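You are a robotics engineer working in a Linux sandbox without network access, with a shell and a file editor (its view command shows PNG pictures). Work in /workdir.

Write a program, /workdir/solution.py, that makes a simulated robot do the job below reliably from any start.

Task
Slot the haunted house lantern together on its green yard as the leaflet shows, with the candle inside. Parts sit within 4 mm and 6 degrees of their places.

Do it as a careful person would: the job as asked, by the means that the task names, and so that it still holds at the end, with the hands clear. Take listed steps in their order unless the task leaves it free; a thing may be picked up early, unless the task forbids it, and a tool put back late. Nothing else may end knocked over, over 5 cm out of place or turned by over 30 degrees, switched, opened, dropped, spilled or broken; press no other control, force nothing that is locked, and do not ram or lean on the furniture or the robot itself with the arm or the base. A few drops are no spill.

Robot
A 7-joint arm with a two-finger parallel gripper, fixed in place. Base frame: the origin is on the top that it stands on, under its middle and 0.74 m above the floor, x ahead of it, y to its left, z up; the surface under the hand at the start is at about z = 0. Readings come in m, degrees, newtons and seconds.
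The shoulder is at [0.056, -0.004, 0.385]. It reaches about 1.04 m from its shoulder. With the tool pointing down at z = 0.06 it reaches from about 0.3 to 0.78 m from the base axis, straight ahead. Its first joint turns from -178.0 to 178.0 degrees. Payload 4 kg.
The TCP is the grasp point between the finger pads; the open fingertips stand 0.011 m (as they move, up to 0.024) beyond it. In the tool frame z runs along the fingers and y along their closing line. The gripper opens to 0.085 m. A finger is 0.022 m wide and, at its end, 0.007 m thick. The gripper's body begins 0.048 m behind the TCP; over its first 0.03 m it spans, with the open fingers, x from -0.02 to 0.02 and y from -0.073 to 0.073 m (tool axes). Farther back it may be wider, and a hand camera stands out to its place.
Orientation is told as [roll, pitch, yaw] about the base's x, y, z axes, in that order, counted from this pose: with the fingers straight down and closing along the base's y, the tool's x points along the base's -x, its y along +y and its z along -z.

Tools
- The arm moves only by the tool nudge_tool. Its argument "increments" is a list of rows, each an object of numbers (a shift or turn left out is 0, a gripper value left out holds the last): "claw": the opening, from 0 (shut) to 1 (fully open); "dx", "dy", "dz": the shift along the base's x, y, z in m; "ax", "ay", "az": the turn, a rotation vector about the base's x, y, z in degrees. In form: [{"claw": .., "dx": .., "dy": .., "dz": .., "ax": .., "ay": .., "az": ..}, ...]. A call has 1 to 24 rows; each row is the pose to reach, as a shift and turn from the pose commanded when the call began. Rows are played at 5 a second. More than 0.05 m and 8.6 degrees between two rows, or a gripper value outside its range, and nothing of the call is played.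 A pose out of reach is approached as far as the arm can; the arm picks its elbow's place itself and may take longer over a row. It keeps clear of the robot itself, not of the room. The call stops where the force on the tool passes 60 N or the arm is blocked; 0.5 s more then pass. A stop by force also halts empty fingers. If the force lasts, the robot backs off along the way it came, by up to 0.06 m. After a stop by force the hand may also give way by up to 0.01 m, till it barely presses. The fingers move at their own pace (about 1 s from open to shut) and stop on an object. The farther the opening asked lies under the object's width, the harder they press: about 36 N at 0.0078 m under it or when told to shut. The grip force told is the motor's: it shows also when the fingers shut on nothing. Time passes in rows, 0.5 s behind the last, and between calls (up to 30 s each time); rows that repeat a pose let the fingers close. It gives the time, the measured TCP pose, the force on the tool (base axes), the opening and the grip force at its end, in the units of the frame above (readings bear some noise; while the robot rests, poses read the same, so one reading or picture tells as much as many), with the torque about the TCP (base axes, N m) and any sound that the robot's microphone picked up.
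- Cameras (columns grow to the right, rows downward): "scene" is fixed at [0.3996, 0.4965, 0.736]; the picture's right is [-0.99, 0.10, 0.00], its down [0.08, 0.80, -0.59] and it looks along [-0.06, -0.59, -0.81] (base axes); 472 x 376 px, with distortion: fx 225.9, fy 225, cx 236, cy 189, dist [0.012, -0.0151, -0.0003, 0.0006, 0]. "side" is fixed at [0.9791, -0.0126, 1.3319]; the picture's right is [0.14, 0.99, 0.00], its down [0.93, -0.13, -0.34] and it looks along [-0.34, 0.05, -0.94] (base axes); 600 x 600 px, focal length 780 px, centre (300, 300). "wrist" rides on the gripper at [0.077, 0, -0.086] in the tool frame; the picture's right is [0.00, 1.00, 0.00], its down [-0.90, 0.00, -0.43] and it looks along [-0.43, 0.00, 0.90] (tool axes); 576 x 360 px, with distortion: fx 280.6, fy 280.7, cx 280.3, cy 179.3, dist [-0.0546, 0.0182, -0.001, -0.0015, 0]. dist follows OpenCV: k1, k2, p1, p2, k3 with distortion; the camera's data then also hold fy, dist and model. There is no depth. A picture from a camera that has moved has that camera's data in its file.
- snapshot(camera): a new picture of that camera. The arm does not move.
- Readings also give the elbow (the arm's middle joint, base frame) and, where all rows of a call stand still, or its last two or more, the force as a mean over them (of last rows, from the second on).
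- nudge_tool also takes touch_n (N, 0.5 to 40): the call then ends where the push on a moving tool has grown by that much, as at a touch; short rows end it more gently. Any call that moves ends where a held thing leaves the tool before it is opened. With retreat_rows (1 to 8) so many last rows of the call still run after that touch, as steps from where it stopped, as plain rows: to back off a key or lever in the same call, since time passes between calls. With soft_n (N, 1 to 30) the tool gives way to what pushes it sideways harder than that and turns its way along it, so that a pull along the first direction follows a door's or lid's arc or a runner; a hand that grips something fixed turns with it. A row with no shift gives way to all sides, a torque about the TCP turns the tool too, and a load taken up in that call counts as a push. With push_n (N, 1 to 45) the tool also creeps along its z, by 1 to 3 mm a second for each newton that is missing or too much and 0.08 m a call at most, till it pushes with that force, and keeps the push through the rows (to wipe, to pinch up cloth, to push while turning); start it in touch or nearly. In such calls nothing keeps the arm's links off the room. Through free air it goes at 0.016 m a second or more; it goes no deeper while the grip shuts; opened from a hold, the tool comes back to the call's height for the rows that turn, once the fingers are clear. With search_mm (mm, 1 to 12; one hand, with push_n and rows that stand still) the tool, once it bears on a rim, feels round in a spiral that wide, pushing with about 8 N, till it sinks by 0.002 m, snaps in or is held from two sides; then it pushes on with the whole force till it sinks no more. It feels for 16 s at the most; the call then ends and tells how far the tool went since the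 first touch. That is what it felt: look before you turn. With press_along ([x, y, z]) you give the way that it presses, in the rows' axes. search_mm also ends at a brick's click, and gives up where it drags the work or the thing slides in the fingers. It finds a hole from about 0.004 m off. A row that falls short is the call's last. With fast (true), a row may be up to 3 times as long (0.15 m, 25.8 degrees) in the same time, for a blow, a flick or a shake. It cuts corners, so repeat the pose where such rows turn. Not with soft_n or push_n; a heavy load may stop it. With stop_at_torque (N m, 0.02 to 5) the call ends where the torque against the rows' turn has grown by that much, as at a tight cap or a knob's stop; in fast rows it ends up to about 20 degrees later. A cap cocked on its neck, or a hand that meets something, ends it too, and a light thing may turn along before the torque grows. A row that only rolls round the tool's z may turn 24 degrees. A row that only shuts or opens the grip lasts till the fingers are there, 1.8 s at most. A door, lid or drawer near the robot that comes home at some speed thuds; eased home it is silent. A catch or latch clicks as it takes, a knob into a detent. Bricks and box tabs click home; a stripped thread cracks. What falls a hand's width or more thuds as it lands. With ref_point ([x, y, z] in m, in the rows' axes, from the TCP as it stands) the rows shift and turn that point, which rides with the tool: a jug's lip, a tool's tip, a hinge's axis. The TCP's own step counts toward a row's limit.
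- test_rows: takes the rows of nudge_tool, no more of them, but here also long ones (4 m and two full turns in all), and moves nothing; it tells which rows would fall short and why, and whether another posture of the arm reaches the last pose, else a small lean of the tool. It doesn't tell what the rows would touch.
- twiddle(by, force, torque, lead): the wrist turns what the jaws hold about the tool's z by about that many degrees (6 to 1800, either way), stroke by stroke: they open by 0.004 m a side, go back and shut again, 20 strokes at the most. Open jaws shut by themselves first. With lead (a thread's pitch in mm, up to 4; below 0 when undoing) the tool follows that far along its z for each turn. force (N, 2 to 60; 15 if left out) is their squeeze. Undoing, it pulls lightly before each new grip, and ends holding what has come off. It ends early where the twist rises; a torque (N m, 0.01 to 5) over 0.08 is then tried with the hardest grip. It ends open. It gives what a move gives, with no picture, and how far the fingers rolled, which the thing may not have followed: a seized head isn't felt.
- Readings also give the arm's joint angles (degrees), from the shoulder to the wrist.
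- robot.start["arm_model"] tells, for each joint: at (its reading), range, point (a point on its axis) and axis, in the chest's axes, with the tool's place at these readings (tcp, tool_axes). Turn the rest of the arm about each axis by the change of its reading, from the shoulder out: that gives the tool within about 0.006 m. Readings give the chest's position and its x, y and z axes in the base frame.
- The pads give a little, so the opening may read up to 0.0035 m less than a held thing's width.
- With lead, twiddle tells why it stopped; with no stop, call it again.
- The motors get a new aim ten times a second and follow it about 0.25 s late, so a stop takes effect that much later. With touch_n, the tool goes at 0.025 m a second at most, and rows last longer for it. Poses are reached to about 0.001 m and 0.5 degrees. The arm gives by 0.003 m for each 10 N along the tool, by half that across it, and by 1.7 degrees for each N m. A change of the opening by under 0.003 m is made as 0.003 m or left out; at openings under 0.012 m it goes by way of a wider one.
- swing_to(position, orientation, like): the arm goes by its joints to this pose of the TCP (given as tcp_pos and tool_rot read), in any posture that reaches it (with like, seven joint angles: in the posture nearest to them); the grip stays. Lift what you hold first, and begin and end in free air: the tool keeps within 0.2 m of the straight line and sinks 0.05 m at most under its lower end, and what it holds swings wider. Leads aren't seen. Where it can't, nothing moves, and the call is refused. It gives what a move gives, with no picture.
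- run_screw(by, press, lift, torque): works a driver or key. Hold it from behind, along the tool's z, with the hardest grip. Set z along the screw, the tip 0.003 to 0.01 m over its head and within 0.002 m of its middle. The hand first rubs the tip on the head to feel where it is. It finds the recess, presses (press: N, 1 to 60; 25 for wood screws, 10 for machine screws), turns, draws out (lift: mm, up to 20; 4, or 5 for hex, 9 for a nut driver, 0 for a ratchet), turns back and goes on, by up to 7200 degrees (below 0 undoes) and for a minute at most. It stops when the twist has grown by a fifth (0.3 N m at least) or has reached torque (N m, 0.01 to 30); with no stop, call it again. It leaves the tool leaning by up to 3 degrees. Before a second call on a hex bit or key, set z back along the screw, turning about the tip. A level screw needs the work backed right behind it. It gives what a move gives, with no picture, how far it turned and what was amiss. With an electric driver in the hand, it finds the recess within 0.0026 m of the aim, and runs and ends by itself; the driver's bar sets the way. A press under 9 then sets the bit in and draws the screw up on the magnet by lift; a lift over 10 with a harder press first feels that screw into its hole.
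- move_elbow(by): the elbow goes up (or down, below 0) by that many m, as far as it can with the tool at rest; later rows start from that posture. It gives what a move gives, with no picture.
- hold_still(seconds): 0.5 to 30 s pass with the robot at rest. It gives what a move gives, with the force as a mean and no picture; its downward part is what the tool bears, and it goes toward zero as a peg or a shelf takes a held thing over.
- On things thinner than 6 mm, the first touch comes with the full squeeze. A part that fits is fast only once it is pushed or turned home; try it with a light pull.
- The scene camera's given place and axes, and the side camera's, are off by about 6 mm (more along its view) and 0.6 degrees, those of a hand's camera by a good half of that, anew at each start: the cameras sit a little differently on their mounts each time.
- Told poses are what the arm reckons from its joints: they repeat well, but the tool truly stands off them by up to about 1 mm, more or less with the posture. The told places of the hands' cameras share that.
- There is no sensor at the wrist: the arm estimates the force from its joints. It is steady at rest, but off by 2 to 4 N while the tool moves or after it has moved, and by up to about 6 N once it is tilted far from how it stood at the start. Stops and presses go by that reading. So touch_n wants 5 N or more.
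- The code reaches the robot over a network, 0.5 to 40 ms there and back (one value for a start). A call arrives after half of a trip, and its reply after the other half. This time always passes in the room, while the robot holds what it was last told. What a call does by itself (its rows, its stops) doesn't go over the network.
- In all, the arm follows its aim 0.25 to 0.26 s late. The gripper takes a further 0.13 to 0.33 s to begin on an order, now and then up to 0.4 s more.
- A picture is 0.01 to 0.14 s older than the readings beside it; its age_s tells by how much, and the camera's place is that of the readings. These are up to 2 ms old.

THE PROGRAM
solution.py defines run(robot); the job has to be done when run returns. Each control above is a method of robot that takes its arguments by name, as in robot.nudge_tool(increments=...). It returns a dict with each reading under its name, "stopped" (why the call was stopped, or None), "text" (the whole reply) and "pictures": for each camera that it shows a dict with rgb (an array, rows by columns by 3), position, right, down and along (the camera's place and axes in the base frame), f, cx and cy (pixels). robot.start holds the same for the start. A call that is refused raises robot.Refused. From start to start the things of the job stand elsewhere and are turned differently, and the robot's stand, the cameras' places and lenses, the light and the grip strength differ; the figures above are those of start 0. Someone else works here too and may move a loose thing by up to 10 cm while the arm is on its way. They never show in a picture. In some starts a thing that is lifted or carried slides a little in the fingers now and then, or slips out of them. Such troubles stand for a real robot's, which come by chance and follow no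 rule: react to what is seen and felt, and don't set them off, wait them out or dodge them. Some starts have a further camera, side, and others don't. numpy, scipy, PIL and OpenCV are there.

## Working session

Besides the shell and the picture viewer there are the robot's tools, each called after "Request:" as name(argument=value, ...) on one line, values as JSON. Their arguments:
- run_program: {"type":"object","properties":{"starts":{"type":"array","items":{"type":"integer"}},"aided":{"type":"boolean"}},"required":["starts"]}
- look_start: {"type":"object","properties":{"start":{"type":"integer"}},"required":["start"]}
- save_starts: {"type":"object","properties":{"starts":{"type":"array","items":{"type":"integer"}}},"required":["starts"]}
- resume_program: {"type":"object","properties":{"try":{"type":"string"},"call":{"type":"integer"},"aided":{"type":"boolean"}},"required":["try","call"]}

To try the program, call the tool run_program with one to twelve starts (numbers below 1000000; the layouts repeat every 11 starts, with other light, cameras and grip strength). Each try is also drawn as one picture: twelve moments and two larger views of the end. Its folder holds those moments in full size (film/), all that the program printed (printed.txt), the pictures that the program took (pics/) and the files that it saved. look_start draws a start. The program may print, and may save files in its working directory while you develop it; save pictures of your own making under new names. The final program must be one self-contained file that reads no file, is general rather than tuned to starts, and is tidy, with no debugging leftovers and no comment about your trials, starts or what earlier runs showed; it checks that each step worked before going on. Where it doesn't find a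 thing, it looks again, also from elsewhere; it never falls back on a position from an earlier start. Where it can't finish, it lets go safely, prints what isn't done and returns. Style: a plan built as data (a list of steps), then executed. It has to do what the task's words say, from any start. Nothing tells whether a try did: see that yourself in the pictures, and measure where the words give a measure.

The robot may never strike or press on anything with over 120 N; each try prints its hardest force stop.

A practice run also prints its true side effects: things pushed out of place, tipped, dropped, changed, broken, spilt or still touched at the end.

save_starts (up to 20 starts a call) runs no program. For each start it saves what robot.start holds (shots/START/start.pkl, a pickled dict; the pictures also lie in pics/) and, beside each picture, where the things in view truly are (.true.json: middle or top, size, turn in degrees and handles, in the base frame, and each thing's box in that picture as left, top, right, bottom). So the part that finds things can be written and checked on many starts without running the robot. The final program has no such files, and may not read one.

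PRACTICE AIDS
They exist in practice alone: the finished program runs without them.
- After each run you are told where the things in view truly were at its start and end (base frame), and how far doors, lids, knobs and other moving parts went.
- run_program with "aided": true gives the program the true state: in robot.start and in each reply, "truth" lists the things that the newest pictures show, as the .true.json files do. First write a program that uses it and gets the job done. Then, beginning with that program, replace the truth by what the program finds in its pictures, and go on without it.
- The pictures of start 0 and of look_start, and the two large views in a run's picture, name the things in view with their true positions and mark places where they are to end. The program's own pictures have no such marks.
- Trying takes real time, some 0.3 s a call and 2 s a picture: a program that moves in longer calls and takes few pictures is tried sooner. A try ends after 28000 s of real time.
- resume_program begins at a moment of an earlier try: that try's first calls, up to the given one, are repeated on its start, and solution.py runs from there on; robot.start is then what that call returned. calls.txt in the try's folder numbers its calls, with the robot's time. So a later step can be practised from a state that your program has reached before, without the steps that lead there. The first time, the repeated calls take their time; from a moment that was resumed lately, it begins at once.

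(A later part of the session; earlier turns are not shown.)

```bash
cd /workdir; wc -l src/*.py; cat build.sh; cat src/p6_job.py
```

```text
  250 src/p1_shapes.py
  124 src/p2_kit.py
  418 src/p3_vision.py
  170 src/p4_arm.py
  234 src/p5_room.py
  452 src/p6_job.py
 1648 total
#!/bin/bash
cd /workdir
if [ "$1" = final ]; then cat src/p*.py > solution.py; else cat src/p*.py dev/tail.py $1 > solution.py; fi
python3 -c "import ast;ast.parse(open('solution.py').read())" && wc -l solution.py


# ---------------------------------------------------------------- the job

GOES, TOUCH, HOVER = 8, 7.0, 60.0
LEANS = [-90, -58, -48, *range(-40, 41, 10), 48, 58, 90]
OFFSETS = [(0, 0), (-2, 0), (2, 0), (0, 1.5), (0, -1.5), (-4, 0), (4, 0), (-6.5, 0), (6.5, 0)]

# base: the body that has the place; local: the part's pose on it; depth: how far the part sinks into it
Seat = namedtuple("Seat", "base local depth final", defaults=[False])
# pose: the tool's in the part's frame; width: between the pads when shut; opening: between them on the way to it
Grip = namedtuple("Grip", "cost pose width opening by_edges")


def place_of(seat):
    return seat.base.pose @ seat.local


@functools.cache
def grips_of(name):
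    """The ways to take that kind of part: from above or, for a plate that lies, by a pair of its edges."""
    kind, grips = KINDS[name], []
    yaws = range(0, 360, {"candle": 45, "roof": 90}.get(name, 180))
    for yaw, lean, (room, cost) in itertools.product(yaws, LEANS, ((28, 0), (12, 12))):
        pose, steep = at(z=kind.grip, yaw=yaw) @ turned(0, lean, 0) @ DOWN, abs(lean) > SLIGHT
        pose = backed(pose, fingertip(kind.width) - (10 if steep else 19))
        grips.append(Grip(cost + abs(lean) / 8 + 15 * steep, pose, kind.width, kind.width + room, False))
    for (x, z, width), yaw, lean, roll in itertools.product(kind.pinches, (0, 180), range(30, 121, 15), (0, 180)):
        inset = 11 * ramp(90 - abs(lean - 90), 45, 80)     # how far the pads' touch lies from their lower corner
        pose = at(yaw=yaw) @ at(x, inset * abs(np.cos(np.radians(lean))) - 2, z, 90) @ turned(0, lean, 0) @ DOWN
        pose = pose @ at((11 - inset) * np.sign(lean - 90), 0, -fingertip(width), roll)
        grips.append(Grip(15 + abs(lean - 45) / 10, pose, width, min(width + 14, FULL_OPENING), True))
    return [grip for grip in grips if kind.shape.distance(carry(grip.pose, hand_points(grip.opening))).min() > 0.5]


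class Part(Body):
    def __init__(self, name, board, x, y):
        self.kind = KINDS[name]
        self.turns = range(0, 360, 45 if name == "candle" else 180)     # the turns that leave its shape the same
        self.grip, self.taken, self.sunk, self.failed = None, None, 0.0, []
        self.lost, self.slid = False, False
        super().__init__(name, self.kind.shape, at(x, y, 0 if self.kind.tab else self.kind.sink), board)

    @property
    def ground(self):
        return self.parent.parent or self.parent

    def turn_like(self, pose):
        """Of the turns that leave its shape the same, takes the one nearest to that pose; the candle's y goes level."""
        if self.name == "candle" and self.pose[2, 2] < 0.99:
            turn = np.degrees(np.arctan2(self.pose[2, 1], self.pose[2, 0]))
        else:
            turn = max(range(360) if self.name == "candle" else self.turns,
                       key=lambda turn: np.trace(inv(pose) @ self.pose @ at(yaw=turn)))
        self.pose = self.pose @ at(yaw=turn)


class Job:
    def __init__(self, robot):
        self.arm = Arm(robot)
        self.room = Room(self.arm)
        self.yard = Body("yard", YARD, at(z=YARD_TOP))
        self.grounds, self.parts, self.placed = [self.yard], [], {}

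    def survey(self):
        """Finds the yard, the hand camera's true place and the boards with the parts."""
        arm, room = self.arm, self.room
        arm.glide(raised(arm.aim, max(CEILING + 40 - arm.tool[2, 3], 0)))
        bearing = arm.reach.bearing(arm.tool)
        arm.swing(at(*arm.tool[:3, 3], bearing + 40) @ DOWN)
        around = [carry(at(yaw=bearing + turn), (480, 0, 0))[:2] for turn in (0, 35, -35, 70, -70)]
        room.bodies.append(self.yard)
        for _ in range(3):
            room.hunt(self.yard, around)
            if room.calibrate(self.yard):
                break
        else:
            raise Trouble("the pictures of the yard do not agree")
        for name, shape in BOARDS.items():
            board = Body(name, shape, at(z=BOARD_TOP))
            parts = [Part(kind, board, x, y) for kind, x, y in PACKING[name]]
            room.bodies += [board] + parts
            beside = [carry(self.yard.pose, (x, 0, 0))[:2] for x in ((200, -200) if self.parts else (-200, 200))]
            room.hunt(board, beside + around)
            self.grounds.append(board)
            self.parts += parts
        for part in self.parts:
            part.loose = not part.kind.tab

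    # ------------------------------------------------------------ choosing places and grips

    def final_seats(self, step, part):
        """The step's seat either way round, with costs that keep the parts' fronts as they are packed."""
        base = self.yard if step.onto == "yard" else next(p for p in self.placed.values() if p.name == step.onto)
        cost = 30 if part.name == "gravestone" else 1 if part.kind.tab else 0
        return [(cost * bool(turn), Seat(base, at(step.x, step.y, step.z, step.yaw + turn), part.kind.sink, True))
                for turn in part.turns]

    def room_at(self, part, seat):
        neighbours = [body for body in self.room.others(part) if body is not seat.base]
        return clearance(carry(place_of(seat), part.shape.skin), neighbours)

    def rests(self, part, count):
        """The nearest flat places where the part has room to stand, with their costs."""
        foot, seats = part.shape.skin[part.shape.skin[:, 2] < 0.1 - part.kind.sink] * (1, 1, 0), []
        foot = np.vstack([foot + (x, 0, 0) for x in (-8, 8)])
        for ground in self.grounds:
            yaw = heading(part.pose) - heading(ground.pose)
            for x, y in itertools.product(range(-105, 106, 15), range(-105, 106, 15)):
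                seat = Seat(ground, at(x, y, part.kind.sink, yaw), 0)
                points = carry(at(x, y, -10, yaw), foot)
                unsure = (ground.shape.pierced.distance(points) > -6).mean()
                if unsure < 0.4 and ground.shape.distance(points).max() < -9:
                    seats.append((40 * unsure + norm(place_of(seat)[:2, 3] - part.pose[:2, 3]) / 30, seat))
        roomy = ((cost, seat) for cost, seat in sorted(seats, key=FIRST) if self.room_at(part, seat) > 10)
        return list(itertools.islice(roomy, count))

    def spare_seats(self, part):
        """Where the part can be left upright, to be taken afresh, with the costs; a snug slot is best."""
        if part.kind.tab:
            seats = [(tab - part.kind.tab, Seat(ground, at(x, y, 0, yaw), TAB)) for ground in self.grounds
                     for x, y, tab, yaw in SLOTS[ground.name] if tab >= part.kind.tab]
            seats = [(play, seat) for play, seat in seats if self.room_at(part, seat) > 3]
        else:
            seats = self.rests(part, 4)
        return [(60 + cost + norm(place_of(seat)[:2, 3] - part.pose[:2, 3]) / 100,
                 seat._replace(local=seat.local @ at(yaw=turn))) for cost, seat in seats for turn in part.turns]

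    def beds(self, part):
        """Flat places where the part has room to lie."""
        lying = at(*-part.shape.box.mean(0) * (1, 0, 1))
        seats = [Seat(ground, at(x, y, part.shape.box[1, 1], yaw) @ turned(tip, 0, 0) @ lying, 0)
                 for ground in self.grounds for x, y in itertools.product((-60, -20, 20, 60), repeat=2)
                 for tip in (90, -90) for yaw in range(0, 360, 45)]
        seats = [seat for seat in seats if self.room_at(part, seat) > 18]
        return seats[::len(seats) // 150 * 2 + 1]

    def cost_at(self, pose, opening, obstacles, skyline):
        """How awkward it is for the hand to be at that pose, to back out of it and to rise from it."""
        reach, points = self.arm.reach, hand_points(opening)
        slack = min(reach.slack(stop) for stop in (pose, backed(pose, HOVER), raised(pose, 125)))
        if slack < 0:
            return np.inf
        tips = points[:, 2] > fingertip(opening) - 12
        stops = [(pose, 0)] + [(move(pose, way), way / 10) for way in (20, 50) for move in (raised, backed)]
        free = min(clearance(carry(stop, points[~tips]), obstacles, 8) + extra for stop, extra in stops)
        tips_free = min(clearance(carry(stop, points[tips]), obstacles, 3) + extra for stop, extra in stops)
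        if free < 1 or tips_free < 0 or clearance(carry(pose, between_pads(opening)), obstacles) < 0:
            return np.inf
        unseen, (bend, last) = max(skyline.lift(carry(pose, points), skyline.unseen), 0), reach.joints(pose)[5:]
        straight = max(45 - bend, 0) * (slant(pose) > SLIGHT)
        return max(25 - slack, 0) / 20 + (8 - free) ** 2 + 3 - tips_free + unseen / 20 + abs(last) / 300 + straight

    def choose(self, part, seats):
        """The best grip on the part and the best of the seats for it. A part that is held keeps its grip.

        Where no grip serves both ends, the part goes to a bed from which one does.
        """
        def cost_at(pose, opening):
            key = (np.round(pose, 2) + 0).tobytes(), opening
            if key not in known:
                known[key] = self.cost_at(pose, opening, others, skyline)
            return known[key]

        def best(pose, seats):
            def awkwardness(choice):
                grip, seat = choice
                start, goal = pose @ grip.pose, place_of(seat) @ grip.pose
                return (cost_at(goal, min(grip.opening, grip.width + 14))
                        + abs(self.arm.reach.spin(start) - self.arm.reach.spin(goal)) / 150)

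            takes = [(0 if held else grip.cost + cost_at(pose @ grip.pose, grip.opening)
                      + 20 * sum(grip is other for other in part.failed), grip) for grip in grips]
            return cheapest([(take + cost, (grip, seat)) for take, grip in takes for cost, seat in seats], awkwardness)

        held, others, skyline, known = self.room.held, self.room.others(part), self.room.skyline(), {}
        grips = [part.grip._replace(pose=inv(part.local))] if held else grips_of(part.name)
        _, choice = best(part.pose, seats)
        if choice is None and not held and part.name != "roof":
            _, choice = best(part.pose, [(best(place_of(bed), seats)[0], bed) for bed in self.beds(part)])
        if choice is None:
            raise Trouble("no grip was found that the hand has room for")
        return choice

    # ------------------------------------------------------------ taking a part

    def sight(self, part):
        """Measures the part and the loose things near it from where the hand hovers; tells whether it was seen."""
        room, view = self.room, self.room.look()
        seen = part.loose or (room.recognise(view, part.ground) and room.backing(view, part) > 0.15)
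        for body in self.parts:
            if body is part and part.loose or body.loose and view.shows(carry(body.pose, body.shape.box)).all():
                before = body.pose
                if not room.recognise(view, body) and body is part:
                    seen = False
                body.turn_like(before)
        return seen

    def fetch(self, part, seats):
        """Takes the part and lifts it; returns the seat that the grip was chosen for."""
        arm, room = self.arm, self.room
        for _ in range(5):
            just_found = part.lost
            if part.lost:
                room.find(part)
            try:
                part.grip, seat = self.choose(part, seats + self.spare_seats(part))
            except Trouble:
                if just_found and part.loose:
                    self.drag(part)
                raise
            hover = HOVER + max(part.shape.box[1, 2] - part.kind.grip - 15, 0)
            before = [body.middle for body in self.parts]
            arm.grip(part.grip.opening)
            room.travel(backed(part.pose @ part.grip.pose, hover))
            part.lost = not just_found and not self.sight(part)
            if not part.lost and max(norm(body.middle - old) for body, old in zip(self.parts, before)) < 8:
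                goal = part.pose @ part.grip.pose
                part.failed.append(part.grip)
                arm.glide(backed(goal, hover), goal, stride=5, touch_n=9)
                if norm(gap(arm.tool, goal)[0]) < 3:
                    break
                arm.glide(backed(goal, hover))
                part.lost = True
        else:
            raise Trouble("the hand did not get to the part")
        self.shut_on(part)
        if not arm.glide(raised(arm.aim, part.kind.sink + 8), stride=6):
            raise Trouble("the part did not come out")
        part.failed.pop()
        return seat

    def drag(self, part):
        """Draws a part that the hand has no room to take toward the open, under the tips of the shut fingers."""
        def crowding(shift):
            overlap = min(clearance(points + share * shift + (0, 0, 3), others, 0) for share in (0.3, 0.6, 1))
            apart = min(body.shape.distance(carry(inv(body.pose), [part.middle + shift]))[0]
                        for body in self.parts if body is not part)
            above = at(*part.middle + shift) @ DOWN
            beyond = norm(gap(above, arm.reach.pulled_in(above))[0])
            return max(skyline.lift(points + shift, skyline.unseen), 0) + 2 * beyond - 10 * overlap - apart

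        arm, others, skyline = self.arm, self.room.others(part), self.room.skyline()
        points = carry(part.pose, part.shape.skin)
        top = points[np.argmax(points[:, 2] - np.linalg.norm((points - part.middle)[:, :2], axis=1))]
        shift = at(*min((carry(at(yaw=yaw), (45, 0, 0)) for yaw in range(0, 360, 30)), key=crowding))
        poses = [(abs(lean) / 8, at(*top, yaw) @ turned(0, lean, 0) @ DOWN @ at(11 * np.sign(lean), 0, -fingertip(0)))
                 for yaw in range(0, 360, 30) for lean in range(-60, 61, 15)]
        _, pose = cheapest(poses, lambda one: sum(self.cost_at(end, 0, others, skyline) for end in (one, shift @ one)))
        if pose is not None:
            arm.grip(0)
            self.room.travel(raised(pose, 8))
            arm.glide(raised(pose, -12), stride=1.25, touch_n=TOUCH)
            arm.glide(shift @ arm.aim, stride=4, push_n=TOUCH, press_along=[0, 0, -1])

    def shut_on(self, part):
        """Shuts the fingers, whose pads turn the part flat against themselves and take it to their middle."""
        self.arm.grip(0)
        part.ride(self.arm.hand)
        part.local = twisted(twist_of(part.local @ part.grip.pose) * (1, 0, 1, 0, 1, 0)) @ inv(part.grip.pose)
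        self.room.held, part.taken, part.sunk, part.slid = part, part.local, 0.0, False
        self.check_grip(part)

    def grips(self, part):
        return abs(self.arm.opening - part.grip.width) < (5 if part.grip.by_edges else 2.5)

    def check_grip(self, part):
        if not self.grips(part):
            raise Trouble("the part is not in the fingers")

    # ------------------------------------------------------------ putting it in

    def sight_held(self, part, seat):
        """Measures what the part goes onto, and how the part lies in the fingers."""
        self.check_grip(part)
        room, ground = self.room, seat.base.parent or seat.base
        view = room.look()
        if part.grip.by_edges:
            refine([view], part, room.bodies, (3, 3, 3, 3, 3, 3), part.axes, 0.3)
        elif track(view, part, room.bodies):
            part.slid = True
        if not room.recognise(view, ground):
            back = self.arm.aim
            if not room.recognise(room.look_at(ground.pose[:3, 3], 380), ground):
                raise Trouble(f"the {ground.name} is not where it was")
            room.travel(back)

    def bring(self, part, seat):
        """Takes the held part to just over the seat, unless it slides in the fingers on its way to a slot."""
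        arm, room, low = self.arm, self.room, seat.depth + 12
        for _ in range(4):
            others = room.others(part)
            shift = max((at(*shift) for shift in [(0, 0), (4, 0), (-4, 0), (0, 4), (0, -4)]), key=lambda shift:
                        clearance(carry(raised(place_of(seat) @ shift, low), part.shape.skin), others, 4))
            lift = room.skyline().lift(carry(place_of(seat) @ shift, part.shape.skin))
            room.travel(raised(place_of(seat) @ shift @ inv(part.local), lift))
            self.sight_held(part, seat)
            if part.slid and seat.depth:
                return
            goal = place_of(seat) @ shift @ inv(part.local)
            if norm(twist_of(inv(arm.aim) @ raised(goal, lift))) < 10:
                arm.glide(raised(goal, lift), raised(goal, low), stride=4, touch_n=TOUCH)
                self.check_grip(part)
                if arm.tool[2, 3] - goal[2, 3] < low + 12:
                    return
                arm.glide(raised(goal, lift))
                part.slid = not part.grip.by_edges
        raise Trouble("the way down to the part's place is not free")

    def press(self, part, place, depth):
        """Lowers the held part onto that place until it sinks no more; tells how high above it the part stopped."""
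        arm, goal = self.arm, place @ inv(part.local)
        arm.glide(raised(goal, arm.aim[2, 3] - goal[2, 3]), raised(goal, depth + 3), stride=3, touch_n=TOUCH)
        for _ in range(5):
            before = arm.tool[2, 3]
            if arm.glide(raised(goal, -30), stride=1.25, touch_n=TOUCH) or before - arm.tool[2, 3] < 1:
                break
        self.check_grip(part)
        return arm.tool[2, 3] - goal[2, 3]

    def settle(self, part):
        """Stands the held part on a flat place to learn how it lies; one with a broad foot rights itself there."""
        arm, room, middle = self.arm, self.room, part.shape.box.mean(0)
        _, rest = self.choose(part, self.rests(part, 30))
        self.bring(part, rest)
        self.press(part, place_of(rest), 6)
        if 0 < part.kind.tab < 24:
            part.sunk = carry(arm.tool @ part.taken, middle)[2] - carry(place_of(rest), middle)[2]
            track(room.look(), part, room.bodies, felt=True)
        else:
            arm.grip(part.grip.width + 8)
            part.ride(None)
            part.pose = place_of(rest)
            arm.glide(part.pose @ part.grip.pose, stride=3, touch_n=9)
            self.shut_on(part)
            along = inv(part.pose) @ at(*part.pose[:3, 3], heading(arm.tool))
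            _, part.pose = best_fit([room.look()], part, room.bodies, grid_of((-20, 20), *[(0, 0)] * 5),
                                    lambda twists: (twists[..., 0] / 15) ** 2, (2, 0.2, 0.3, 0.1, 0.2, 0.1), along, 0.3)
            part.taken = part.local
        part.slid = False
        arm.glide(raised(arm.aim, 15), stride=6)

    def insert(self, part, seat):
        """Feels the held part into its seat."""
        for count in (3, 3, 5, 9, 9):
            self.bring(part, seat)
            for offset in OFFSETS[:9 if part.grip.by_edges else count]:
                if not part.slid:
                    self.sight_held(part, seat)
                if part.slid and seat.depth:
                    break
                if self.press(part, place_of(seat) @ at(*offset), seat.depth) < 0.7 * seat.depth or not seat.depth:
                    return
                self.arm.glide(raised(self.arm.tool, seat.depth + 2))
            if part.grip.by_edges:
                break
            self.settle(part)
        raise Trouble("the part does not go in")

    def release(self, part):
        arm = self.arm
        arm.aim = arm.tool
        arm.grip(min(part.grip.opening, part.grip.width + 14))
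        part.ride(None)
        self.room.held = None
        arm.glide(backed(arm.aim, HOVER), stride=12)

    def put(self, part, seat):
        """Puts the held part into the seat and lets go; tells whether it is then seen to sit there."""
        self.insert(part, seat)
        self.release(part)
        part.parent, part.local, part.loose = seat.base, seat.local, True
        return self.sits(part, seat)

    def sits(self, part, seat):
        self.room.find(part)
        part.turn_like(place_of(seat))
        off, middle = inv(place_of(seat)) @ part.pose, part.shape.box.mean(0)
        part.loose = not seat.depth or norm(carry(off, middle) - middle) > 3 or norm(twist_of(off)[3:]) > 4.5
        if not part.loose:
            part.parent, part.local = seat.base, seat.local
        return not part.loose

    # ------------------------------------------------------------ the steps

    def back_off(self, part):
        """Takes the hand up after a trouble, open unless it still grips the part."""
        arm, room = self.arm, self.room
        if room.held and not self.grips(part):
            arm.grip(max(part.grip.opening, min(arm.opening + 10, FULL_OPENING)))
            part.ride(None)
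            room.held = None
        part.lost = not room.held
        arm.glide(arm.reach.pulled_in(raised(arm.aim, 40)), stride=12, touch_n=15)

    def set_down(self, part):
        """Frees the hand: leaves the part in a spare seat or, failing that, on a flat place."""
        try:
            self.put(part, self.choose(part, self.spare_seats(part))[1])
        except Trouble:
            self.back_off(part)
        if self.room.held:
            with contextlib.suppress(Trouble):
                self.bring(part, self.choose(part, self.rests(part, 60))[1])
            self.arm.glide(raised(self.arm.aim, -self.arm.aim[2, 3]), stride=2.5, touch_n=TOUCH)
            self.release(part)
            part.lost = True

    def do(self, step, part):
        """Gets the part into the step's seat, going on from what can be seen after each trouble."""
        for _ in range(GOES):
            try:
                seat = self.fetch(part, self.final_seats(step, part))
                if self.put(part, seat) and seat.final:
                    self.placed[step] = part
                    return
            except Trouble as trouble:
                print(f"Step {step.number}, {step.kind}: {trouble}.")
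                self.back_off(part)
                if self.room.held:
                    self.set_down(part)
        raise Trouble(f"the {step.kind} could not be put in its place")

    def part_for(self, step):
        spare = [part for part in self.parts if part.name == step.kind and part not in self.placed.values()]
        return min(spare, key=lambda part: norm(part.middle - carry(self.yard.pose, (step.x, step.y, step.z))))

    def review(self):
        """Looks the lantern over from two sides; returns the steps whose parts no longer sit in their places."""
        room, shown = self.room, {}
        for turn in (60, 180):
            view = room.look_at(self.yard.middle + (0, 0, 60), 330, yaw=heading(self.arm.tool) + turn, lean=-10)
            room.recognise(view, self.yard)
            for step, part in self.placed.items():
                if len(view.outline([part], room.bodies).points) > 30:
                    shown[step] = max(shown.get(step, 0), room.backing(view, part))
        doubtful = [(step, self.placed[step]) for step, backing in shown.items() if backing < 0.3]
        return [step for step, part in doubtful if not self.sits(part, Seat(part.parent, part.local, part.kind.sink))]


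def run(robot):
    job = Job(robot)
    try:
        job.survey()
        for step in PLAN:
            job.do(step, job.part_for(step))
        for step in job.review():
            job.do(step, job.placed.pop(step))
        print("The lantern is built.")
    except Trouble as trouble:
        missing = [f"{step.kind} (step {step.number})" for step in PLAN if step not in job.placed]
        print(f"Stopped: {trouble}. Not in place: {', '.join(missing) or 'nothing, but the last check is not done'}.")
```

```bash
cd /workdir; cat src/p5_room.py
```

```text
# ---------------------------------------------------------------- what is known of the room

CEILING = 290.0     # where nothing has been seen, things may stand this high
ON_LEVEL = np.array([20, 20, 0.02, 0.005, 0.005, 10])


def hand_points(opening):
    return np.vstack([hand_shape(int(round(opening))).skin, CAMERA_HOUSING.skin])


def between_pads(opening):
    return grid_of((-2, 2), (-8, 8), (-6, 0)) * (5.5, opening / 16, 6) + (0, 0, fingertip(opening))


class Skyline:
    """How high things stand over each place of the table."""
    CELL, HALF = 10.0, 120

    def __init__(self, bodies):
        self.seen = np.zeros((2 * self.HALF + 1,) * 2, np.float32)
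        for body in bodies:
            points = carry(body.pose, body.shape.skin)
            np.maximum.at(self.seen, self.cells(points), points[:, 2])
        away = cv2.distanceTransform((self.seen == 0).astype(np.uint8), cv2.DIST_L2, 5)
        self.unseen = CEILING * ramp(away, 45 / self.CELL, 135 / self.CELL)
        self.heights = np.maximum(cv2.dilate(self.seen, np.ones((5, 5), np.uint8)) + 18, self.unseen)

    def cells(self, points):
        return tuple(np.clip(np.round(points[:, :2] / self.CELL).astype(int) + self.HALF, 0, 2 * self.HALF).T)

    def lift(self, points, heights=None):
        """How far the points have to be raised to pass over everything."""
        return float(np.max((self.heights if heights is None else heights)[self.cells(points)] - points[:, 2]))


def clearance(points, bodies, enough=20.0):
    """The least distance from the points to the bodies and the table."""
    least = min(enough, points[:, 2].min())
    for body in bodies:
        local = carry(inv(body.pose), points)
        local = local[((local > body.shape.box[0] - least) & (local < body.shape.box[1] + least)).all(1)
                      if least > 0 else ((local > body.shape.box[0]) & (local < body.shape.box[1])).all(1)]
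        if len(local):
            least = min(least, float(body.shape.distance(local).min()))
    return least


class Room:
    """Finds things with the cameras and takes the hand about among them."""

    def __init__(self, arm):
        self.arm, self.bodies, self.held = arm, [], None
        self.mount = Body("mount", None, inv(arm.tool) @ told_pose(arm.robot.start["pictures"]["wrist"]))
        self.doubt = 16.0     # how far the hand camera may stand from where it is taken to be
        self.fixed_cameras = [name for name in arm.robot.start["pictures"] if name != "wrist"]

    def others(self, body):
        return [other for other in self.bodies if other is not body]

    def skyline(self):
        return Skyline(self.others(self.held))

    def load(self):
        """Points all over the hand and what it holds, in the tool frame."""
        held = [carry(self.held.local, self.held.shape.skin)] if self.held else []
        return np.vstack([hand_points(self.arm.opening)] + held)

    def unwind(self):
        """Rises high above everything and takes the arm into its usual posture, with the tool upright."""
        arm = self.arm
        arm.glide(arm.reach.pulled_in(raised(arm.aim, max(CEILING + 130 - arm.tool[2, 3], 0))), stride=20, touch_n=20)
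        if arm.tool[2, 3] > CEILING + 60:
            arm.swing(arm.reach.pulled_in(at(*arm.tool[:3, 3], arm.reach.bearing(arm.tool) + 130) @ DOWN))

    def travel(self, goal):
        """Goes up, over everything and down to the goal."""
        if self.arm.cramped:
            self.unwind()
        skyline, load = self.skyline(), self.load()
        way = self.arm.reach.way(self.arm.aim, goal)
        needs = np.array([pose[2, 3] + max(skyline.lift(carry(pose, load)), 0) for pose in way])
        needs = np.max([needs, np.r_[needs[1:], 0], np.r_[0, needs[:-1]]], 0)
        heights = np.minimum(np.maximum.accumulate(needs), np.maximum.accumulate(needs[::-1])[::-1])
        way = [self.arm.reach.pulled_in(raised(pose, height - pose[2, 3])) for pose, height in zip(way, heights)]
        low = way[-1][2, 3] > goal[2, 3] + 15
        if not self.arm.glide(*way, *[goal] * (not low)) or low and not self.arm.glide(goal, stride=5, touch_n=12):
            raise Trouble(self.arm.reply["stopped"] or "the arm fell short of where it was sent")

    def look(self):
        picture = self.arm.robot.snapshot(camera="wrist")["pictures"]["wrist"]
        return View(picture, self.mount, self.arm.tool, self.arm.opening)

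    def look_from_afar(self):
        return [View(self.arm.robot.snapshot(camera=name)["pictures"][name]) for name in self.fixed_cameras]

    def vantage(self, point, distance, yaw=None, lean=10, drawback=lambda eye: 0):
        """A free pose from which the hand camera looks at the point, with about that yaw and lean."""
        skyline, load, options = self.skyline(), self.load()[::5], []
        yaw = heading(self.arm.tool) if yaw is None else yaw
        for turn, tilt in itertools.product(range(-180, 180, 30), range(-40, 41, 10)):
            pose = at(yaw=yaw + turn) @ turned(0, tilt, 0) @ DOWN
            pose = at(*point - carry(pose @ self.mount.pose, distance * unit(np.array([0, -0.2, 1])))) @ pose
            lift = max(skyline.lift(carry(pose, load)), 0)
            pulled = self.arm.reach.pulled_in(raised(pose, lift))
            if self.arm.reach.slack(pulled) > -1:
                options.append((abs(turn) / 60 + abs(tilt - lean) / 15 + norm(gap(pose, pulled)[0]) / 30, pulled))
        if not options:
            raise Trouble("no pose within reach looks at that place")
        return cheapest(options, lambda pose: drawback((pose @ self.mount.pose)[:3, 3]))[1]

    def look_at(self, point, distance, **wishes):
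        self.travel(self.vantage(np.asarray(point), distance, **wishes))
        return self.look()

    def look_closely(self, part, earlier):
        """A view that shows much of the part, from another side than the earlier ones."""
        def drawback(eye):
            ray = unit(eye - part.middle)
            hidden = [body.shape.hides(carry(inv(body.pose), eye), carry(inv(body.pose), points))
                      for body in self.others(part)]
            edge_on = max(0.45 - abs(ray @ part.pose[:3, 1]), 0) if part.kind.tab else 0
            alike = max([ray @ unit(view.camera[:3, 3] - part.middle) - 0.75 for view in earlier] + [0])
            return 8 * np.any(hidden, 0).mean() + 20 * edge_on + 25 * alike

        points = carry(part.pose, thinned(part.shape.skin, 60))
        view = self.look_at(part.middle, 220, lean=-10, drawback=drawback)
        if part.parent:
            self.recognise(view, part.ground)
        return view

    def backing(self, view, body):
        return view.support(riders(body, self.bodies), self.bodies)

    def recognise(self, view, body, radius=130):
        """Fits a body on its level to the view, where it was or else nearby; tells whether it is there."""
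        def fitted(pose, spans):
            body.pose = pose
            align(view, body, self.bodies, np.add(spans, (0, 0, self.doubt, 0, 0, 0)), body.axes)
            refine([view], body, self.bodies, ON_LEVEL + self.doubt * np.array([0, 0, 1, 0.05, 0.05, 0]), body.axes)
            return self.backing(view, body), body.pose

        before = body.pose
        score, pose = fitted(before, (4, 4, 0, 0, 0, 1.5))
        if score < 0.6:
            body.pose = before
            guesses = sweep([view], body, self.bodies, before[:2, 3], radius, 4)
            score, pose = max([(score, pose)] + [fitted(guess, (6, 6, 0, 0, 0, 4)) for guess in guesses], key=FIRST)
        body.pose = pose if score > 0.45 else before
        return score > 0.45

    def measure(self, part):
        """Measures the part close to where it is taken to be, from up to three sides; tells whether it is there."""
        views, expected = [], part.local
        for _ in range(3):
            views.append(self.look_closely(part, views))
            align(views[-1], part, self.bodies, (2, 0, 6, 0, 4, 0))
            refine(views[-1:], part, self.bodies, (2, 0.7, 4, 1, 3, 1.5))
            if self.backing(views[-1], part) > 0.45:
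                return True
            part.local = expected
        return False

    def make_out(self, views, part, centre):
        """Fits a part that may lie anyhow near the centre to the views; tells whether they bear it out."""
        def misfit():
            """By how much the part floats or is sunk into other things, and much more if it has the wrong colour."""
            apart = clearance(carry(part.pose, part.shape.skin), pierced)
            return max(apart - 5, -2 - apart, 0) + 10 * (max(view.coating(part, self.bodies) for view in views) < 0.12)

        def fitted(pose):
            part.pose = pose
            refine(views, part, self.bodies, (6, 6, 6, 8, 8, 8), part.axes, reaches=(5, 4, 3, 2, 1.5))
            return sum(view.agreement(part, self.bodies) for view in views) - 10 * misfit(), part.pose

        pierced = [Body(body.name, body.shape.pierced, body.pose) for body in self.others(part)]
        part.pose = max(map(fitted, [part.pose] + rummage(views, part, self.others(part), centre)), key=FIRST)[1]
        nearby = [part.pose @ part.axes @ twisted(12 * way * axis) @ inv(part.axes)
                  for axis in np.eye(6)[3:] for way in (-1, 1)]
        part.pose = max(map(fitted, [part.pose] + nearby), key=FIRST)[1]
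        return misfit() < 2 and np.mean([self.backing(view, part) for view in views]) > 0.55

    def find(self, part):
        """Looks for a part that may have moved: where it should be, then all round that place, then farther off."""
        if part.parent and self.measure(part):
            part.lost = False
            return
        part.ride(None)
        part.loose, last, middle = True, part.pose, part.middle
        for aside in [(0, 0, 0)] + [carry(at(yaw=turn), (170, 0, 0)) for turn in range(0, 360, 72)]:
            centre, yaw = np.r_[(middle + aside)[:2], 40], heading(self.arm.tool)
            views = [self.look_at(centre, 370, yaw=yaw + turn, lean=-15) for turn in (0, 120, 240)]
            for ground in [body for body in self.bodies if body.shape in (YARD, *BOARDS.values())]:
                view = max(views, key=lambda view: view.shows(ground.edges[:, 0]).sum())
                if view.shows(ground.edges[:, 0]).mean() > 0.5:
                    self.recognise(view, ground)
            if self.make_out(views, part, centre):
                part.turn_like(last)
                part.lost = False
                return
            part.pose = last
        raise Trouble(f"the {part.name} is not to be seen")

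    def hunt(self, body, spots):
        """Looks the table over from one spot after another until a close look confirms the body."""
        family = riders(body, self.bodies)
        views = self.look_from_afar()
        for spot in spots:
            self.bodies = [other for other in self.bodies if other not in family]
            views.append(self.look_at(np.r_[spot, 0], 480))
            for guess in sweep(views[-1:] * 2 + views, body, family, (350, 0), 750, 10, count=2):
                body.pose = guess
                self.bodies = [other for other in self.bodies if other not in family]
                view = self.look_at(guess[:3, 3], 380)
                self.bodies += family
                if self.recognise(view, body):
                    return
        raise Trouble(f"the {body.name} is not to be seen")

    def calibrate(self, yard):
        """Finds the hand camera's true place on the hand from pictures of the yard from several sides."""
        views = []
        first = min(heading(yard.pose) + np.array([90, 270]),
                    key=lambda yaw: abs(wrapped(yaw - self.arm.reach.bearing(self.arm.tool) - 90)))
        for turn, aside, lean, distance in ((0, 90, 10, 330), (0, -90, -10, 260), (90, 0, -20, 250),
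                                            (180, -90, 30, 300), (180, 90, 0, 260)):
            views.append(self.look_at(carry(yard.pose, (aside, 0, 0)), distance, yaw=first + turn, lean=lean))
            yard.pose = at(*yard.pose[:2, 3], YARD_TOP, heading(yard.pose))
            refine(views, yard, self.bodies, (20, 20, 0.3, 0.005, 0.005, 10), mount=self.mount,
                   reaches=(10, 6, 4, 2.5, 1.5))
        if min(self.backing(view, yard) for view in views) > 0.6:
            self.doubt = 0.0
        return not self.doubt
```

```bash
cd /workdir; cat src/p4_arm.py src/p2_kit.py; cat dev/sh.sh dev/when.py dev/sum.sh
```

```text
# ---------------------------------------------------------------- the arm

FULL_OPENING = 85.0
INNER = 240.0     # the wrist keeps this far from the base's axis
ROW_SHIFT, ROW_TURN, ROWS = 35.0, 6.0, 20
SLIGHT, STEEP = 42.0, 62.0     # slants of the tool: up to the first it travels so, and beyond the second it never goes


class Trouble(Exception):
    """Something did not go as planned; the step is begun again from what can be seen."""


def tool_pose(reply):
    pose = at(*1000 * np.asarray(reply["tcp_pos"]))
    pose[:3, :3] = Rotation.from_euler("xyz", reply["tool_rot"], degrees=True).as_matrix()
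    return pose @ DOWN


def raised(pose, height):
    return at(z=height) @ pose


def backed(pose, length):
    return pose @ at(z=-length)


def upright(pose):
    return at(*pose[:3, 3], heading(pose)) @ DOWN


def gap(pose, other):
    """The shift and the turn, in the base's axes, that lead from one pose to the other."""
    return other[:3, 3] - pose[:3, 3], twist_of(other @ inv(pose))[3:]


def blend(pose, other, share):
    shift, turn = gap(pose, other)
    mixed = turned(*share * turn) @ pose
    mixed[:3, 3] = pose[:3, 3] + share * shift
    return mixed


def line_of(poses, stride=ROW_SHIFT):
    """Poses a row apart that lead from the first one through the others."""
    rows = []
    for pose, other in zip(poses, poses[1:]):
        shift, turn = gap(pose, other)
        count = int(np.ceil(max(norm(shift) / stride, norm(turn) / ROW_TURN) - 1e-3))
        rows += [blend(pose, other, (i + 1) / count) for i in range(count)]
    return rows or [poses[-1]]


class Reach:
    """What the arm can reach with its elbow up."""

    def __init__(self, start):
        model = start["arm_model"]
        points = 1000 * np.array(model["point"] + [model["tcp"]])
        self.shoulder = 1000 * np.asarray(start["chest position"]) + (*points[0, :2], points[1, 2])
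        self.upper, self.fore, self.hand = (norm(points[i + 2] - points[i]) for i in (1, 3, 5))
        self.near, self.far = 0.36 * (self.upper + self.fore), 0.98 * (self.upper + self.fore)

    def wrist(self, pose):
        return pose[:3, 3] - self.hand * pose[:3, 2] - self.shoulder

    def bearing(self, pose):
        return np.degrees(np.arctan2(*self.wrist(pose)[1::-1]))

    def spin(self, pose):
        """The last joint's angle for an upright tool with the pose's heading."""
        return wrapped(heading(pose) - self.bearing(pose) - 180)

    def joints(self, pose):
        wrist, bearing, spin = self.wrist(pose), self.bearing(pose), self.spin(pose)
        span = np.clip(norm(wrist), self.near, self.far)
        lift = np.arccos((self.upper ** 2 + span ** 2 - self.fore ** 2) / (2 * self.upper * span))
        elbow = np.arccos((span ** 2 - self.upper ** 2 - self.fore ** 2) / (2 * self.upper * self.fore))
        shoulder, elbow = np.degrees([np.arctan2(norm(wrist[:2]), wrist[2]) - lift, elbow])
        hand = turned(0, -shoulder - elbow, 0) @ at(yaw=-bearing) @ pose
        roll, bend, last = np.degrees([np.arctan2(hand[1, 2], hand[0, 2]), np.arccos(np.clip(hand[2, 2], -1, 1)),
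                                       np.arctan2(hand[2, 1], hand[2, 0])])
        return np.array([bearing, shoulder, 0, elbow, -roll, bend, spin + wrapped(last - spin) * ramp(bend, 10, 30)])

    def slack(self, pose):
        """About how many millimetres the pose lies within reach."""
        if slant(pose) > STEEP or pose[2, 2] > 0:
            return -np.inf
        wrist, (roll, bend, last) = self.wrist(pose), self.joints(pose)[4:]
        awry = bend * (abs(np.sin(np.radians(roll))) - np.cos(np.radians(roll)))     # this sends the elbow astray
        return min(norm(wrist) - self.near, self.far - norm(wrist), norm(wrist[:2]) - INNER,
                   3 * min(112 - bend, 35 - awry, 163 - abs(last), 163 - abs(self.spin(pose))))

    def pulled_in(self, pose):
        wrist = self.wrist(pose)
        radius = np.sqrt(max(np.clip(norm(wrist), self.near, self.far) ** 2 - wrist[2] ** 2, INNER ** 2))
        return at(*(radius * unit(wrist[:2]) - wrist[:2])) @ pose

    def way(self, start, goal):
        """Poses from start to goal; a tool that slants much at either end is upright in between."""
        stops = [start] + [upright(pose) for pose in (start, goal) if slant(pose) > SLIGHT] + [goal]
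        return [pose for one, other in zip(stops, stops[1:]) for pose in self.leg(one, other)]

    def leg(self, start, goal):
        """Poses from start to goal, turning the way round that the last joint allows."""
        yaws = [self.bearing(pose) + self.spin(pose) + 180 for pose in (start, goal)]
        tilts = [inv(at(*pose[:3, 3], yaw)) @ pose for yaw, pose in zip(yaws, (start, goal))]
        shift = goal[:3, 3] - start[:3, 3]
        count = int(max(norm(shift[:2]) / 30, np.hypot(yaws[1] - yaws[0], norm(gap(*tilts)[1])) / 5.8)) + 1
        return [at(*start[:3, 3] + share * shift, yaws[0] + share * (yaws[1] - yaws[0])) @ blend(*tilts, share)
                for share in np.linspace(0, 1, count + 1)]


class Arm:
    """Moves the arm and keeps its latest readings. What the fingers hold rides on the body named hand."""

    def __init__(self, robot):
        self.robot, self.reach, self.hand = robot, Reach(robot.start), Body("hand", None)
        self.note(robot.start)
        self.aim = self.tool

    def note(self, reply):
        self.reply, self.hand.pose = reply, tool_pose(reply)
        self.opening = 1000 * reply["gripper_width"]

    @property
    def tool(self):
        return self.hand.pose

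    @property
    def cramped(self):
        """Whether the elbow has swung out or the shoulder or the wrist has turned over."""
        _, shoulder, swivel, _, roll, bend, last = self.reply["joint angles"]
        return shoulder < -5 or not -115 < swivel < 45 or abs(roll) > 130 or bend < -40 or abs(last) > 172

    def play(self, poses, opening=None, **options):
        """Goes through the poses, a row each, and tells whether it got to the end without a stop."""
        claw = {} if opening is None else {"claw": float(np.clip(opening / FULL_OPENING, 0, 1))}
        for first in range(0, len(poses), ROWS):
            batch = poses[first:first + ROWS]
            steps = [np.r_[shift / 1000, turn] for shift, turn in (gap(self.aim, pose) for pose in batch)]
            rows = [dict(zip(("dx", "dy", "dz", "ax", "ay", "az"), step.tolist()), **claw) for step in steps]
            try:
                self.note(self.robot.nudge_tool(increments=rows, **options))
            except self.robot.Refused as refusal:
                raise Trouble(f"a move was refused ({refusal})") from refusal
            shift, turn = gap(self.tool, batch[-1])
            if self.reply["stopped"] or norm(shift) > 8 or norm(turn) > 3:
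                self.aim = self.tool
                return False
            self.aim = blend(batch[-1], self.tool, 1.0 if "push_n" in options else 0.2)
        return True

    def glide(self, *goals, stride=ROW_SHIFT, **options):
        return self.play(line_of([self.aim, *goals], stride) + [goals[-1]], **options)

    def grip(self, opening):
        self.play([self.aim], opening)

    def swing(self, goal):
        """Goes by the joints, into the posture with the elbow up."""
        angles = Rotation.from_matrix((goal @ inv(DOWN))[:3, :3]).as_euler("xyz", degrees=True)
        try:
            self.note(self.robot.swing_to(position=(goal[:3, 3] / 1000).tolist(), orientation=angles.tolist(),
                                          like=self.reach.joints(goal).tolist()))
        except self.robot.Refused:
            return False
        self.aim = self.tool
        return not self.reply["stopped"]

# ---------------------------------------------------------------- the kit

THICK, TAB, PLAY = 6.0, 15.0, 0.7

# shape: in a frame whose origin lies on the face that the part rests on when it is seated
# sink: how far it reaches below that face; tab: the width of a plate's tab
# grip: the height at which the pads take it; width: how thick it is there
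# pinches: the middle (x, z) and the width of each pair of edges by which a plate can be taken where it lies
Kind = namedtuple("Kind", "shape sink tab grip width pinches")


def plate(colour, outline, tab, grip, pinches, holes=()):
    solids = [Solid(colour, outline, -THICK / 2, THICK / 2, holes, axis="y"),
              Solid("wood", mirrored([(tab / 2 - 1.2, -TAB), (tab / 2, 1.2 - TAB), (tab / 2, 0)]),
                    -THICK / 2, THICK / 2, axis="y")]
    return Kind(Shape(solids), TAB, tab, grip, THICK, pinches)


def slot(x, y, tab, yaw=0):
    return rectangle(x, y, *(tab + PLAY, THICK + PLAY)[::-1 if yaw else 1])


def disc(radius, count=48):
    return arc(0, 0, radius, radius, 0, 360 - 360 / count, count)


KINDS = {
    "round-window wall": plate("purple", rectangle(0, 42.5, 96, 85), 60, 70, [(30, 52, 36), (-30, 52, 36)],
                               [disc(14, 24) + (0, 52)]),
    "door wall": plate("purple", rectangle(0, 42.5, 96, 85), 60, 70, [(0, 57, 42), (29.5, 25, 37), (-29.5, 25, 37)],
                       [arch(0, 11, 7, 39), arch(-29, 8, 45, 67), arch(29, 8, 45, 67)]),
    "narrow wall": plate("purple", rectangle(0, 42.5, 64, 85), 40, 70, [(0, 70, 64), (0, 40, 64)],
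                         [rectangle(x, z, 9.5, 12) for x in (-6.25, 6.25) for z in (45, 60)]),
    "bat": plate("black", mirrored([(8.6, 0), (4.5, 15), (13, 22), (20, 17), (26.3, 26.3), (36, 22), (32.6, 36.7),
                                    (20, 45), (13.4, 35), (6.4, 34.2), (5.8, 45), (2.4, 39.2)]), 12, 30, [(0, 23, 72)]),
    "tree": plate("black", mirrored([(13, 0), (7.2, 24.6), (7.5, 32), (21.7, 49), (29, 74.7), (26, 76.4), (16, 53.7),
                                     (6.5, 44), (5.2, 65.7), (14.7, 81), (17, 101.5), (13.6, 102), (9.8, 85.3),
                                     (4.5, 76.5), (1.8, 113.5)]), 18, 85, [(0, 73, 58), (0, 24, 16)]),
    "gravestone": plate("grey", arch(0, 17, 0, 29), 24, 30, [(0, 24, 34)]),
    "fence": plate("white", mirrored([(39, 0), (39, 8), (36, 8), (36, 21), (39, 21), (39, 27), (36, 27), (36, 34),
                                      (31.5, 43), (27, 34), (27, 27), (15, 27), (15, 34), (10.5, 43), (6, 34),
                                      (6, 27)]), 50, 28, [(0, 24, 78)],
                   [rectangle(x, 14.5, 12, 13) for x in (-21, 0, 21)]),
    "candle": Kind(Shape([Solid("cream", disc(18), -16, 25), Solid("cream", disc(18), 25, 26, taper=(0.945, 0.945)),
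                          Solid("flame", disc(3.5, 16), 33, 44, taper=(0.2, 0.2))]), 16, 0, 22, 36, []),
    "roof": Kind(Shape([Solid("black", rectangle(0, 0, 82, 64), -8, 0),
                        Solid("black", rectangle(0, 0, 112, 94), 0, 36, taper=(0.25, 0.3)),
                        Solid("orange", rectangle(0, 0, 28, 28), 36, 72, marks=[slot(0, 0, 12)])]), 8, 0, 60, 28, []),
}
CHIMNEY_TOP = 72.0

YARD_TOP, BOARD_TOP, WALL_HEIGHT = 22.0, 20.0, 85.0
YARD_SLOTS = [(0, 71, 60, 0), (0, -1, 60, 0), (-45, 35, 40, 90), (45, 35, 40, 90), (92, 40, 18, 0), (-94, 50, 24, 0),
              (-88, -15, 24, 0), (-70, -78, 50, 0), (70, -78, 50, 0)]
YARD_STONES = [arc(x, y, 14, 9) for x, y in ((0, -20), (4, -41), (-2, -62), (1, -83))]
YARD = Shape([Solid("green", rounded(250, 190, 11), -YARD_TOP, 0,
                    marks=[slot(*s) for s in YARD_SLOTS] + [disc(18.6, 36) + (0, 35)] + YARD_STONES)], 4.0)

# How the kit comes: the kind and place of what each board holds.
PACKING = {
    "parts board": [("round-window wall", 54.7, 96), ("narrow wall", -60.3, 96), ("door wall", 54.7, 32),
                    ("fence", -60.3, 32), ("bat", 54.7, -32), ("gravestone", -60.3, -32), ("fence", 54.7, -96)],
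    "fittings board": [("tree", 59.7, 96), ("narrow wall", 59.7, 30), ("gravestone", 59.7, -35),
                       ("candle", -55, -75), ("roof", -50.3, 60)],
}
SLOTS = {name: [(x, y, KINDS[kind].tab, 0) for kind, x, y in items if KINDS[kind].tab]
         for name, items in PACKING.items()} | {"yard": YARD_SLOTS}
BOARDS = {name: Shape([Solid("wood", rounded(230, 260, 6), -BOARD_TOP, 0, marks=[slot(*s) for s in SLOTS[name]])], 4.0)
          for name in PACKING}

# The leaflet's steps: which kind of part goes onto what, and where.
Step = namedtuple("Step", "number kind onto x y z yaw")
PLAN = [
    Step(2, "candle", "yard", 0, 35, 0, 0),
    Step(3, "round-window wall", "yard", 0, 71, 0, 0),
    Step(4, "narrow wall", "yard", -45, 35, 0, 90),
    Step(4, "narrow wall", "yard", 45, 35, 0, 90),
    Step(5, "door wall", "yard", 0, -1, 0, 0),
    Step(6, "roof", "yard", 0, 35, WALL_HEIGHT, 0),
    Step(7, "bat", "roof", 0, 0, CHIMNEY_TOP, 0),
    Step(8, "tree", "yard", 92, 40, 0, 0),
    Step(9, "gravestone", "yard", -94, 50, 0, 0),
    Step(9, "gravestone", "yard", -88, -15, 0, 0),
    Step(10, "fence", "yard", -70, -78, 0, 0),
    Step(10, "fence", "yard", 70, -78, 0, 0),
]


class Body:
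    """A thing in the room. Its place is told relative to what it rides on, if anything."""

    def __init__(self, name, shape, local=None, parent=None):
        self.name, self.shape, self.local, self.parent = name, shape, local, parent
        self.loose = False

    @property
    def pose(self):
        return self.local if self.parent is None else self.parent.pose @ self.local

    @pose.setter
    def pose(self, pose):
        self.local = pose if self.parent is None else inv(self.parent.pose) @ pose

    @property
    def edges(self):
        return self.shape.edges @ self.pose[:3, :3].T + np.outer([1, 0, 0, 0], self.pose[:3, 3])

    @property
    def middle(self):
        return carry(self.pose, self.shape.box.mean(0))

    @property
    def axes(self):
        """The frame at the body's middle that has the base's axes, as seen from the body."""
        return inv(self.pose) @ at(*self.middle)

    def ride(self, parent):
        pose, self.parent = self.pose, parent
        self.pose = pose

    def rides_on(self, other):
        return self is other or (self.parent is not None and not self.loose and self.parent.rides_on(other))

sh () 
{ 
    awk -v a=$2 -v b=$3 'match($0,/^  \[[0-9]+\]/){n=substr($0,4,RLENGTH-4)+0} n>=a&&n<=b' /workdir/runs/$1/log.txt | grep -v "snapshot\|^recognise.*True" | sed 's/stopped in row/row/;s/: the force on the tool changed by as much as was asked.*/ touch/;s/cpu.*//;s/ F=\[[^]]*\]//;s/  */ /g' | cut -c1-${4:-170}
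}
exec(open('/workdir/dev/rec.py').read())
last={}
for r in records(sys.argv[1]):
    if isinstance(r[3],dict):
        for t in r[3].get('truth',[]):
            if any(k in t['name'] for k in sys.argv[2:]):
                c=np.round(1000*np.array(t['centre']))
                if t['name'] not in last or norm(last[t['name']][1]-c)>1.8: print(last.get(t['name'],[0])[0],'->',r[0],t['name'],c,t['yaw'],t.get('tilt'))
                last[t['name']]=(r[0],c)
# summary of recoveries in a batch
for d in /workdir/runs/$1_start*; do echo "--- ${d##*_} press:$(grep -c 'hardest press' $d/log.txt) $(tail -n 3 $d/log.txt | grep PRINT | cut -c1-60)"; awk '/^DROP|^PRINT Step/{on=1} on&&/^(DROP|make_out|==|sits|PRINT Step|settled)/{print} /^sits.*True/&&on&&fin{on=0} /^==/{fin=($0~/final=True/)}' $d/log.txt | grep -v "fell short" | sed 's/cpu=.*//;s/  */ /g;s/^make_out \([a-z -]*\) \(True\|False\) \[[^]]*\]/\2/;s/ yaw [-0-9.]*//;s/^== [a-z -]* \(grip\|held\) \[[^]]*\]/\1/;s/\[[^]]*\] final=//;s/^sits [a-z -]*/sits /;s/TRUE-est//' | cut -c1-100 | uniq | tr '\n' ';' | sed 's/DROP/\n  /g' | cut -c1-600; echo; done
```

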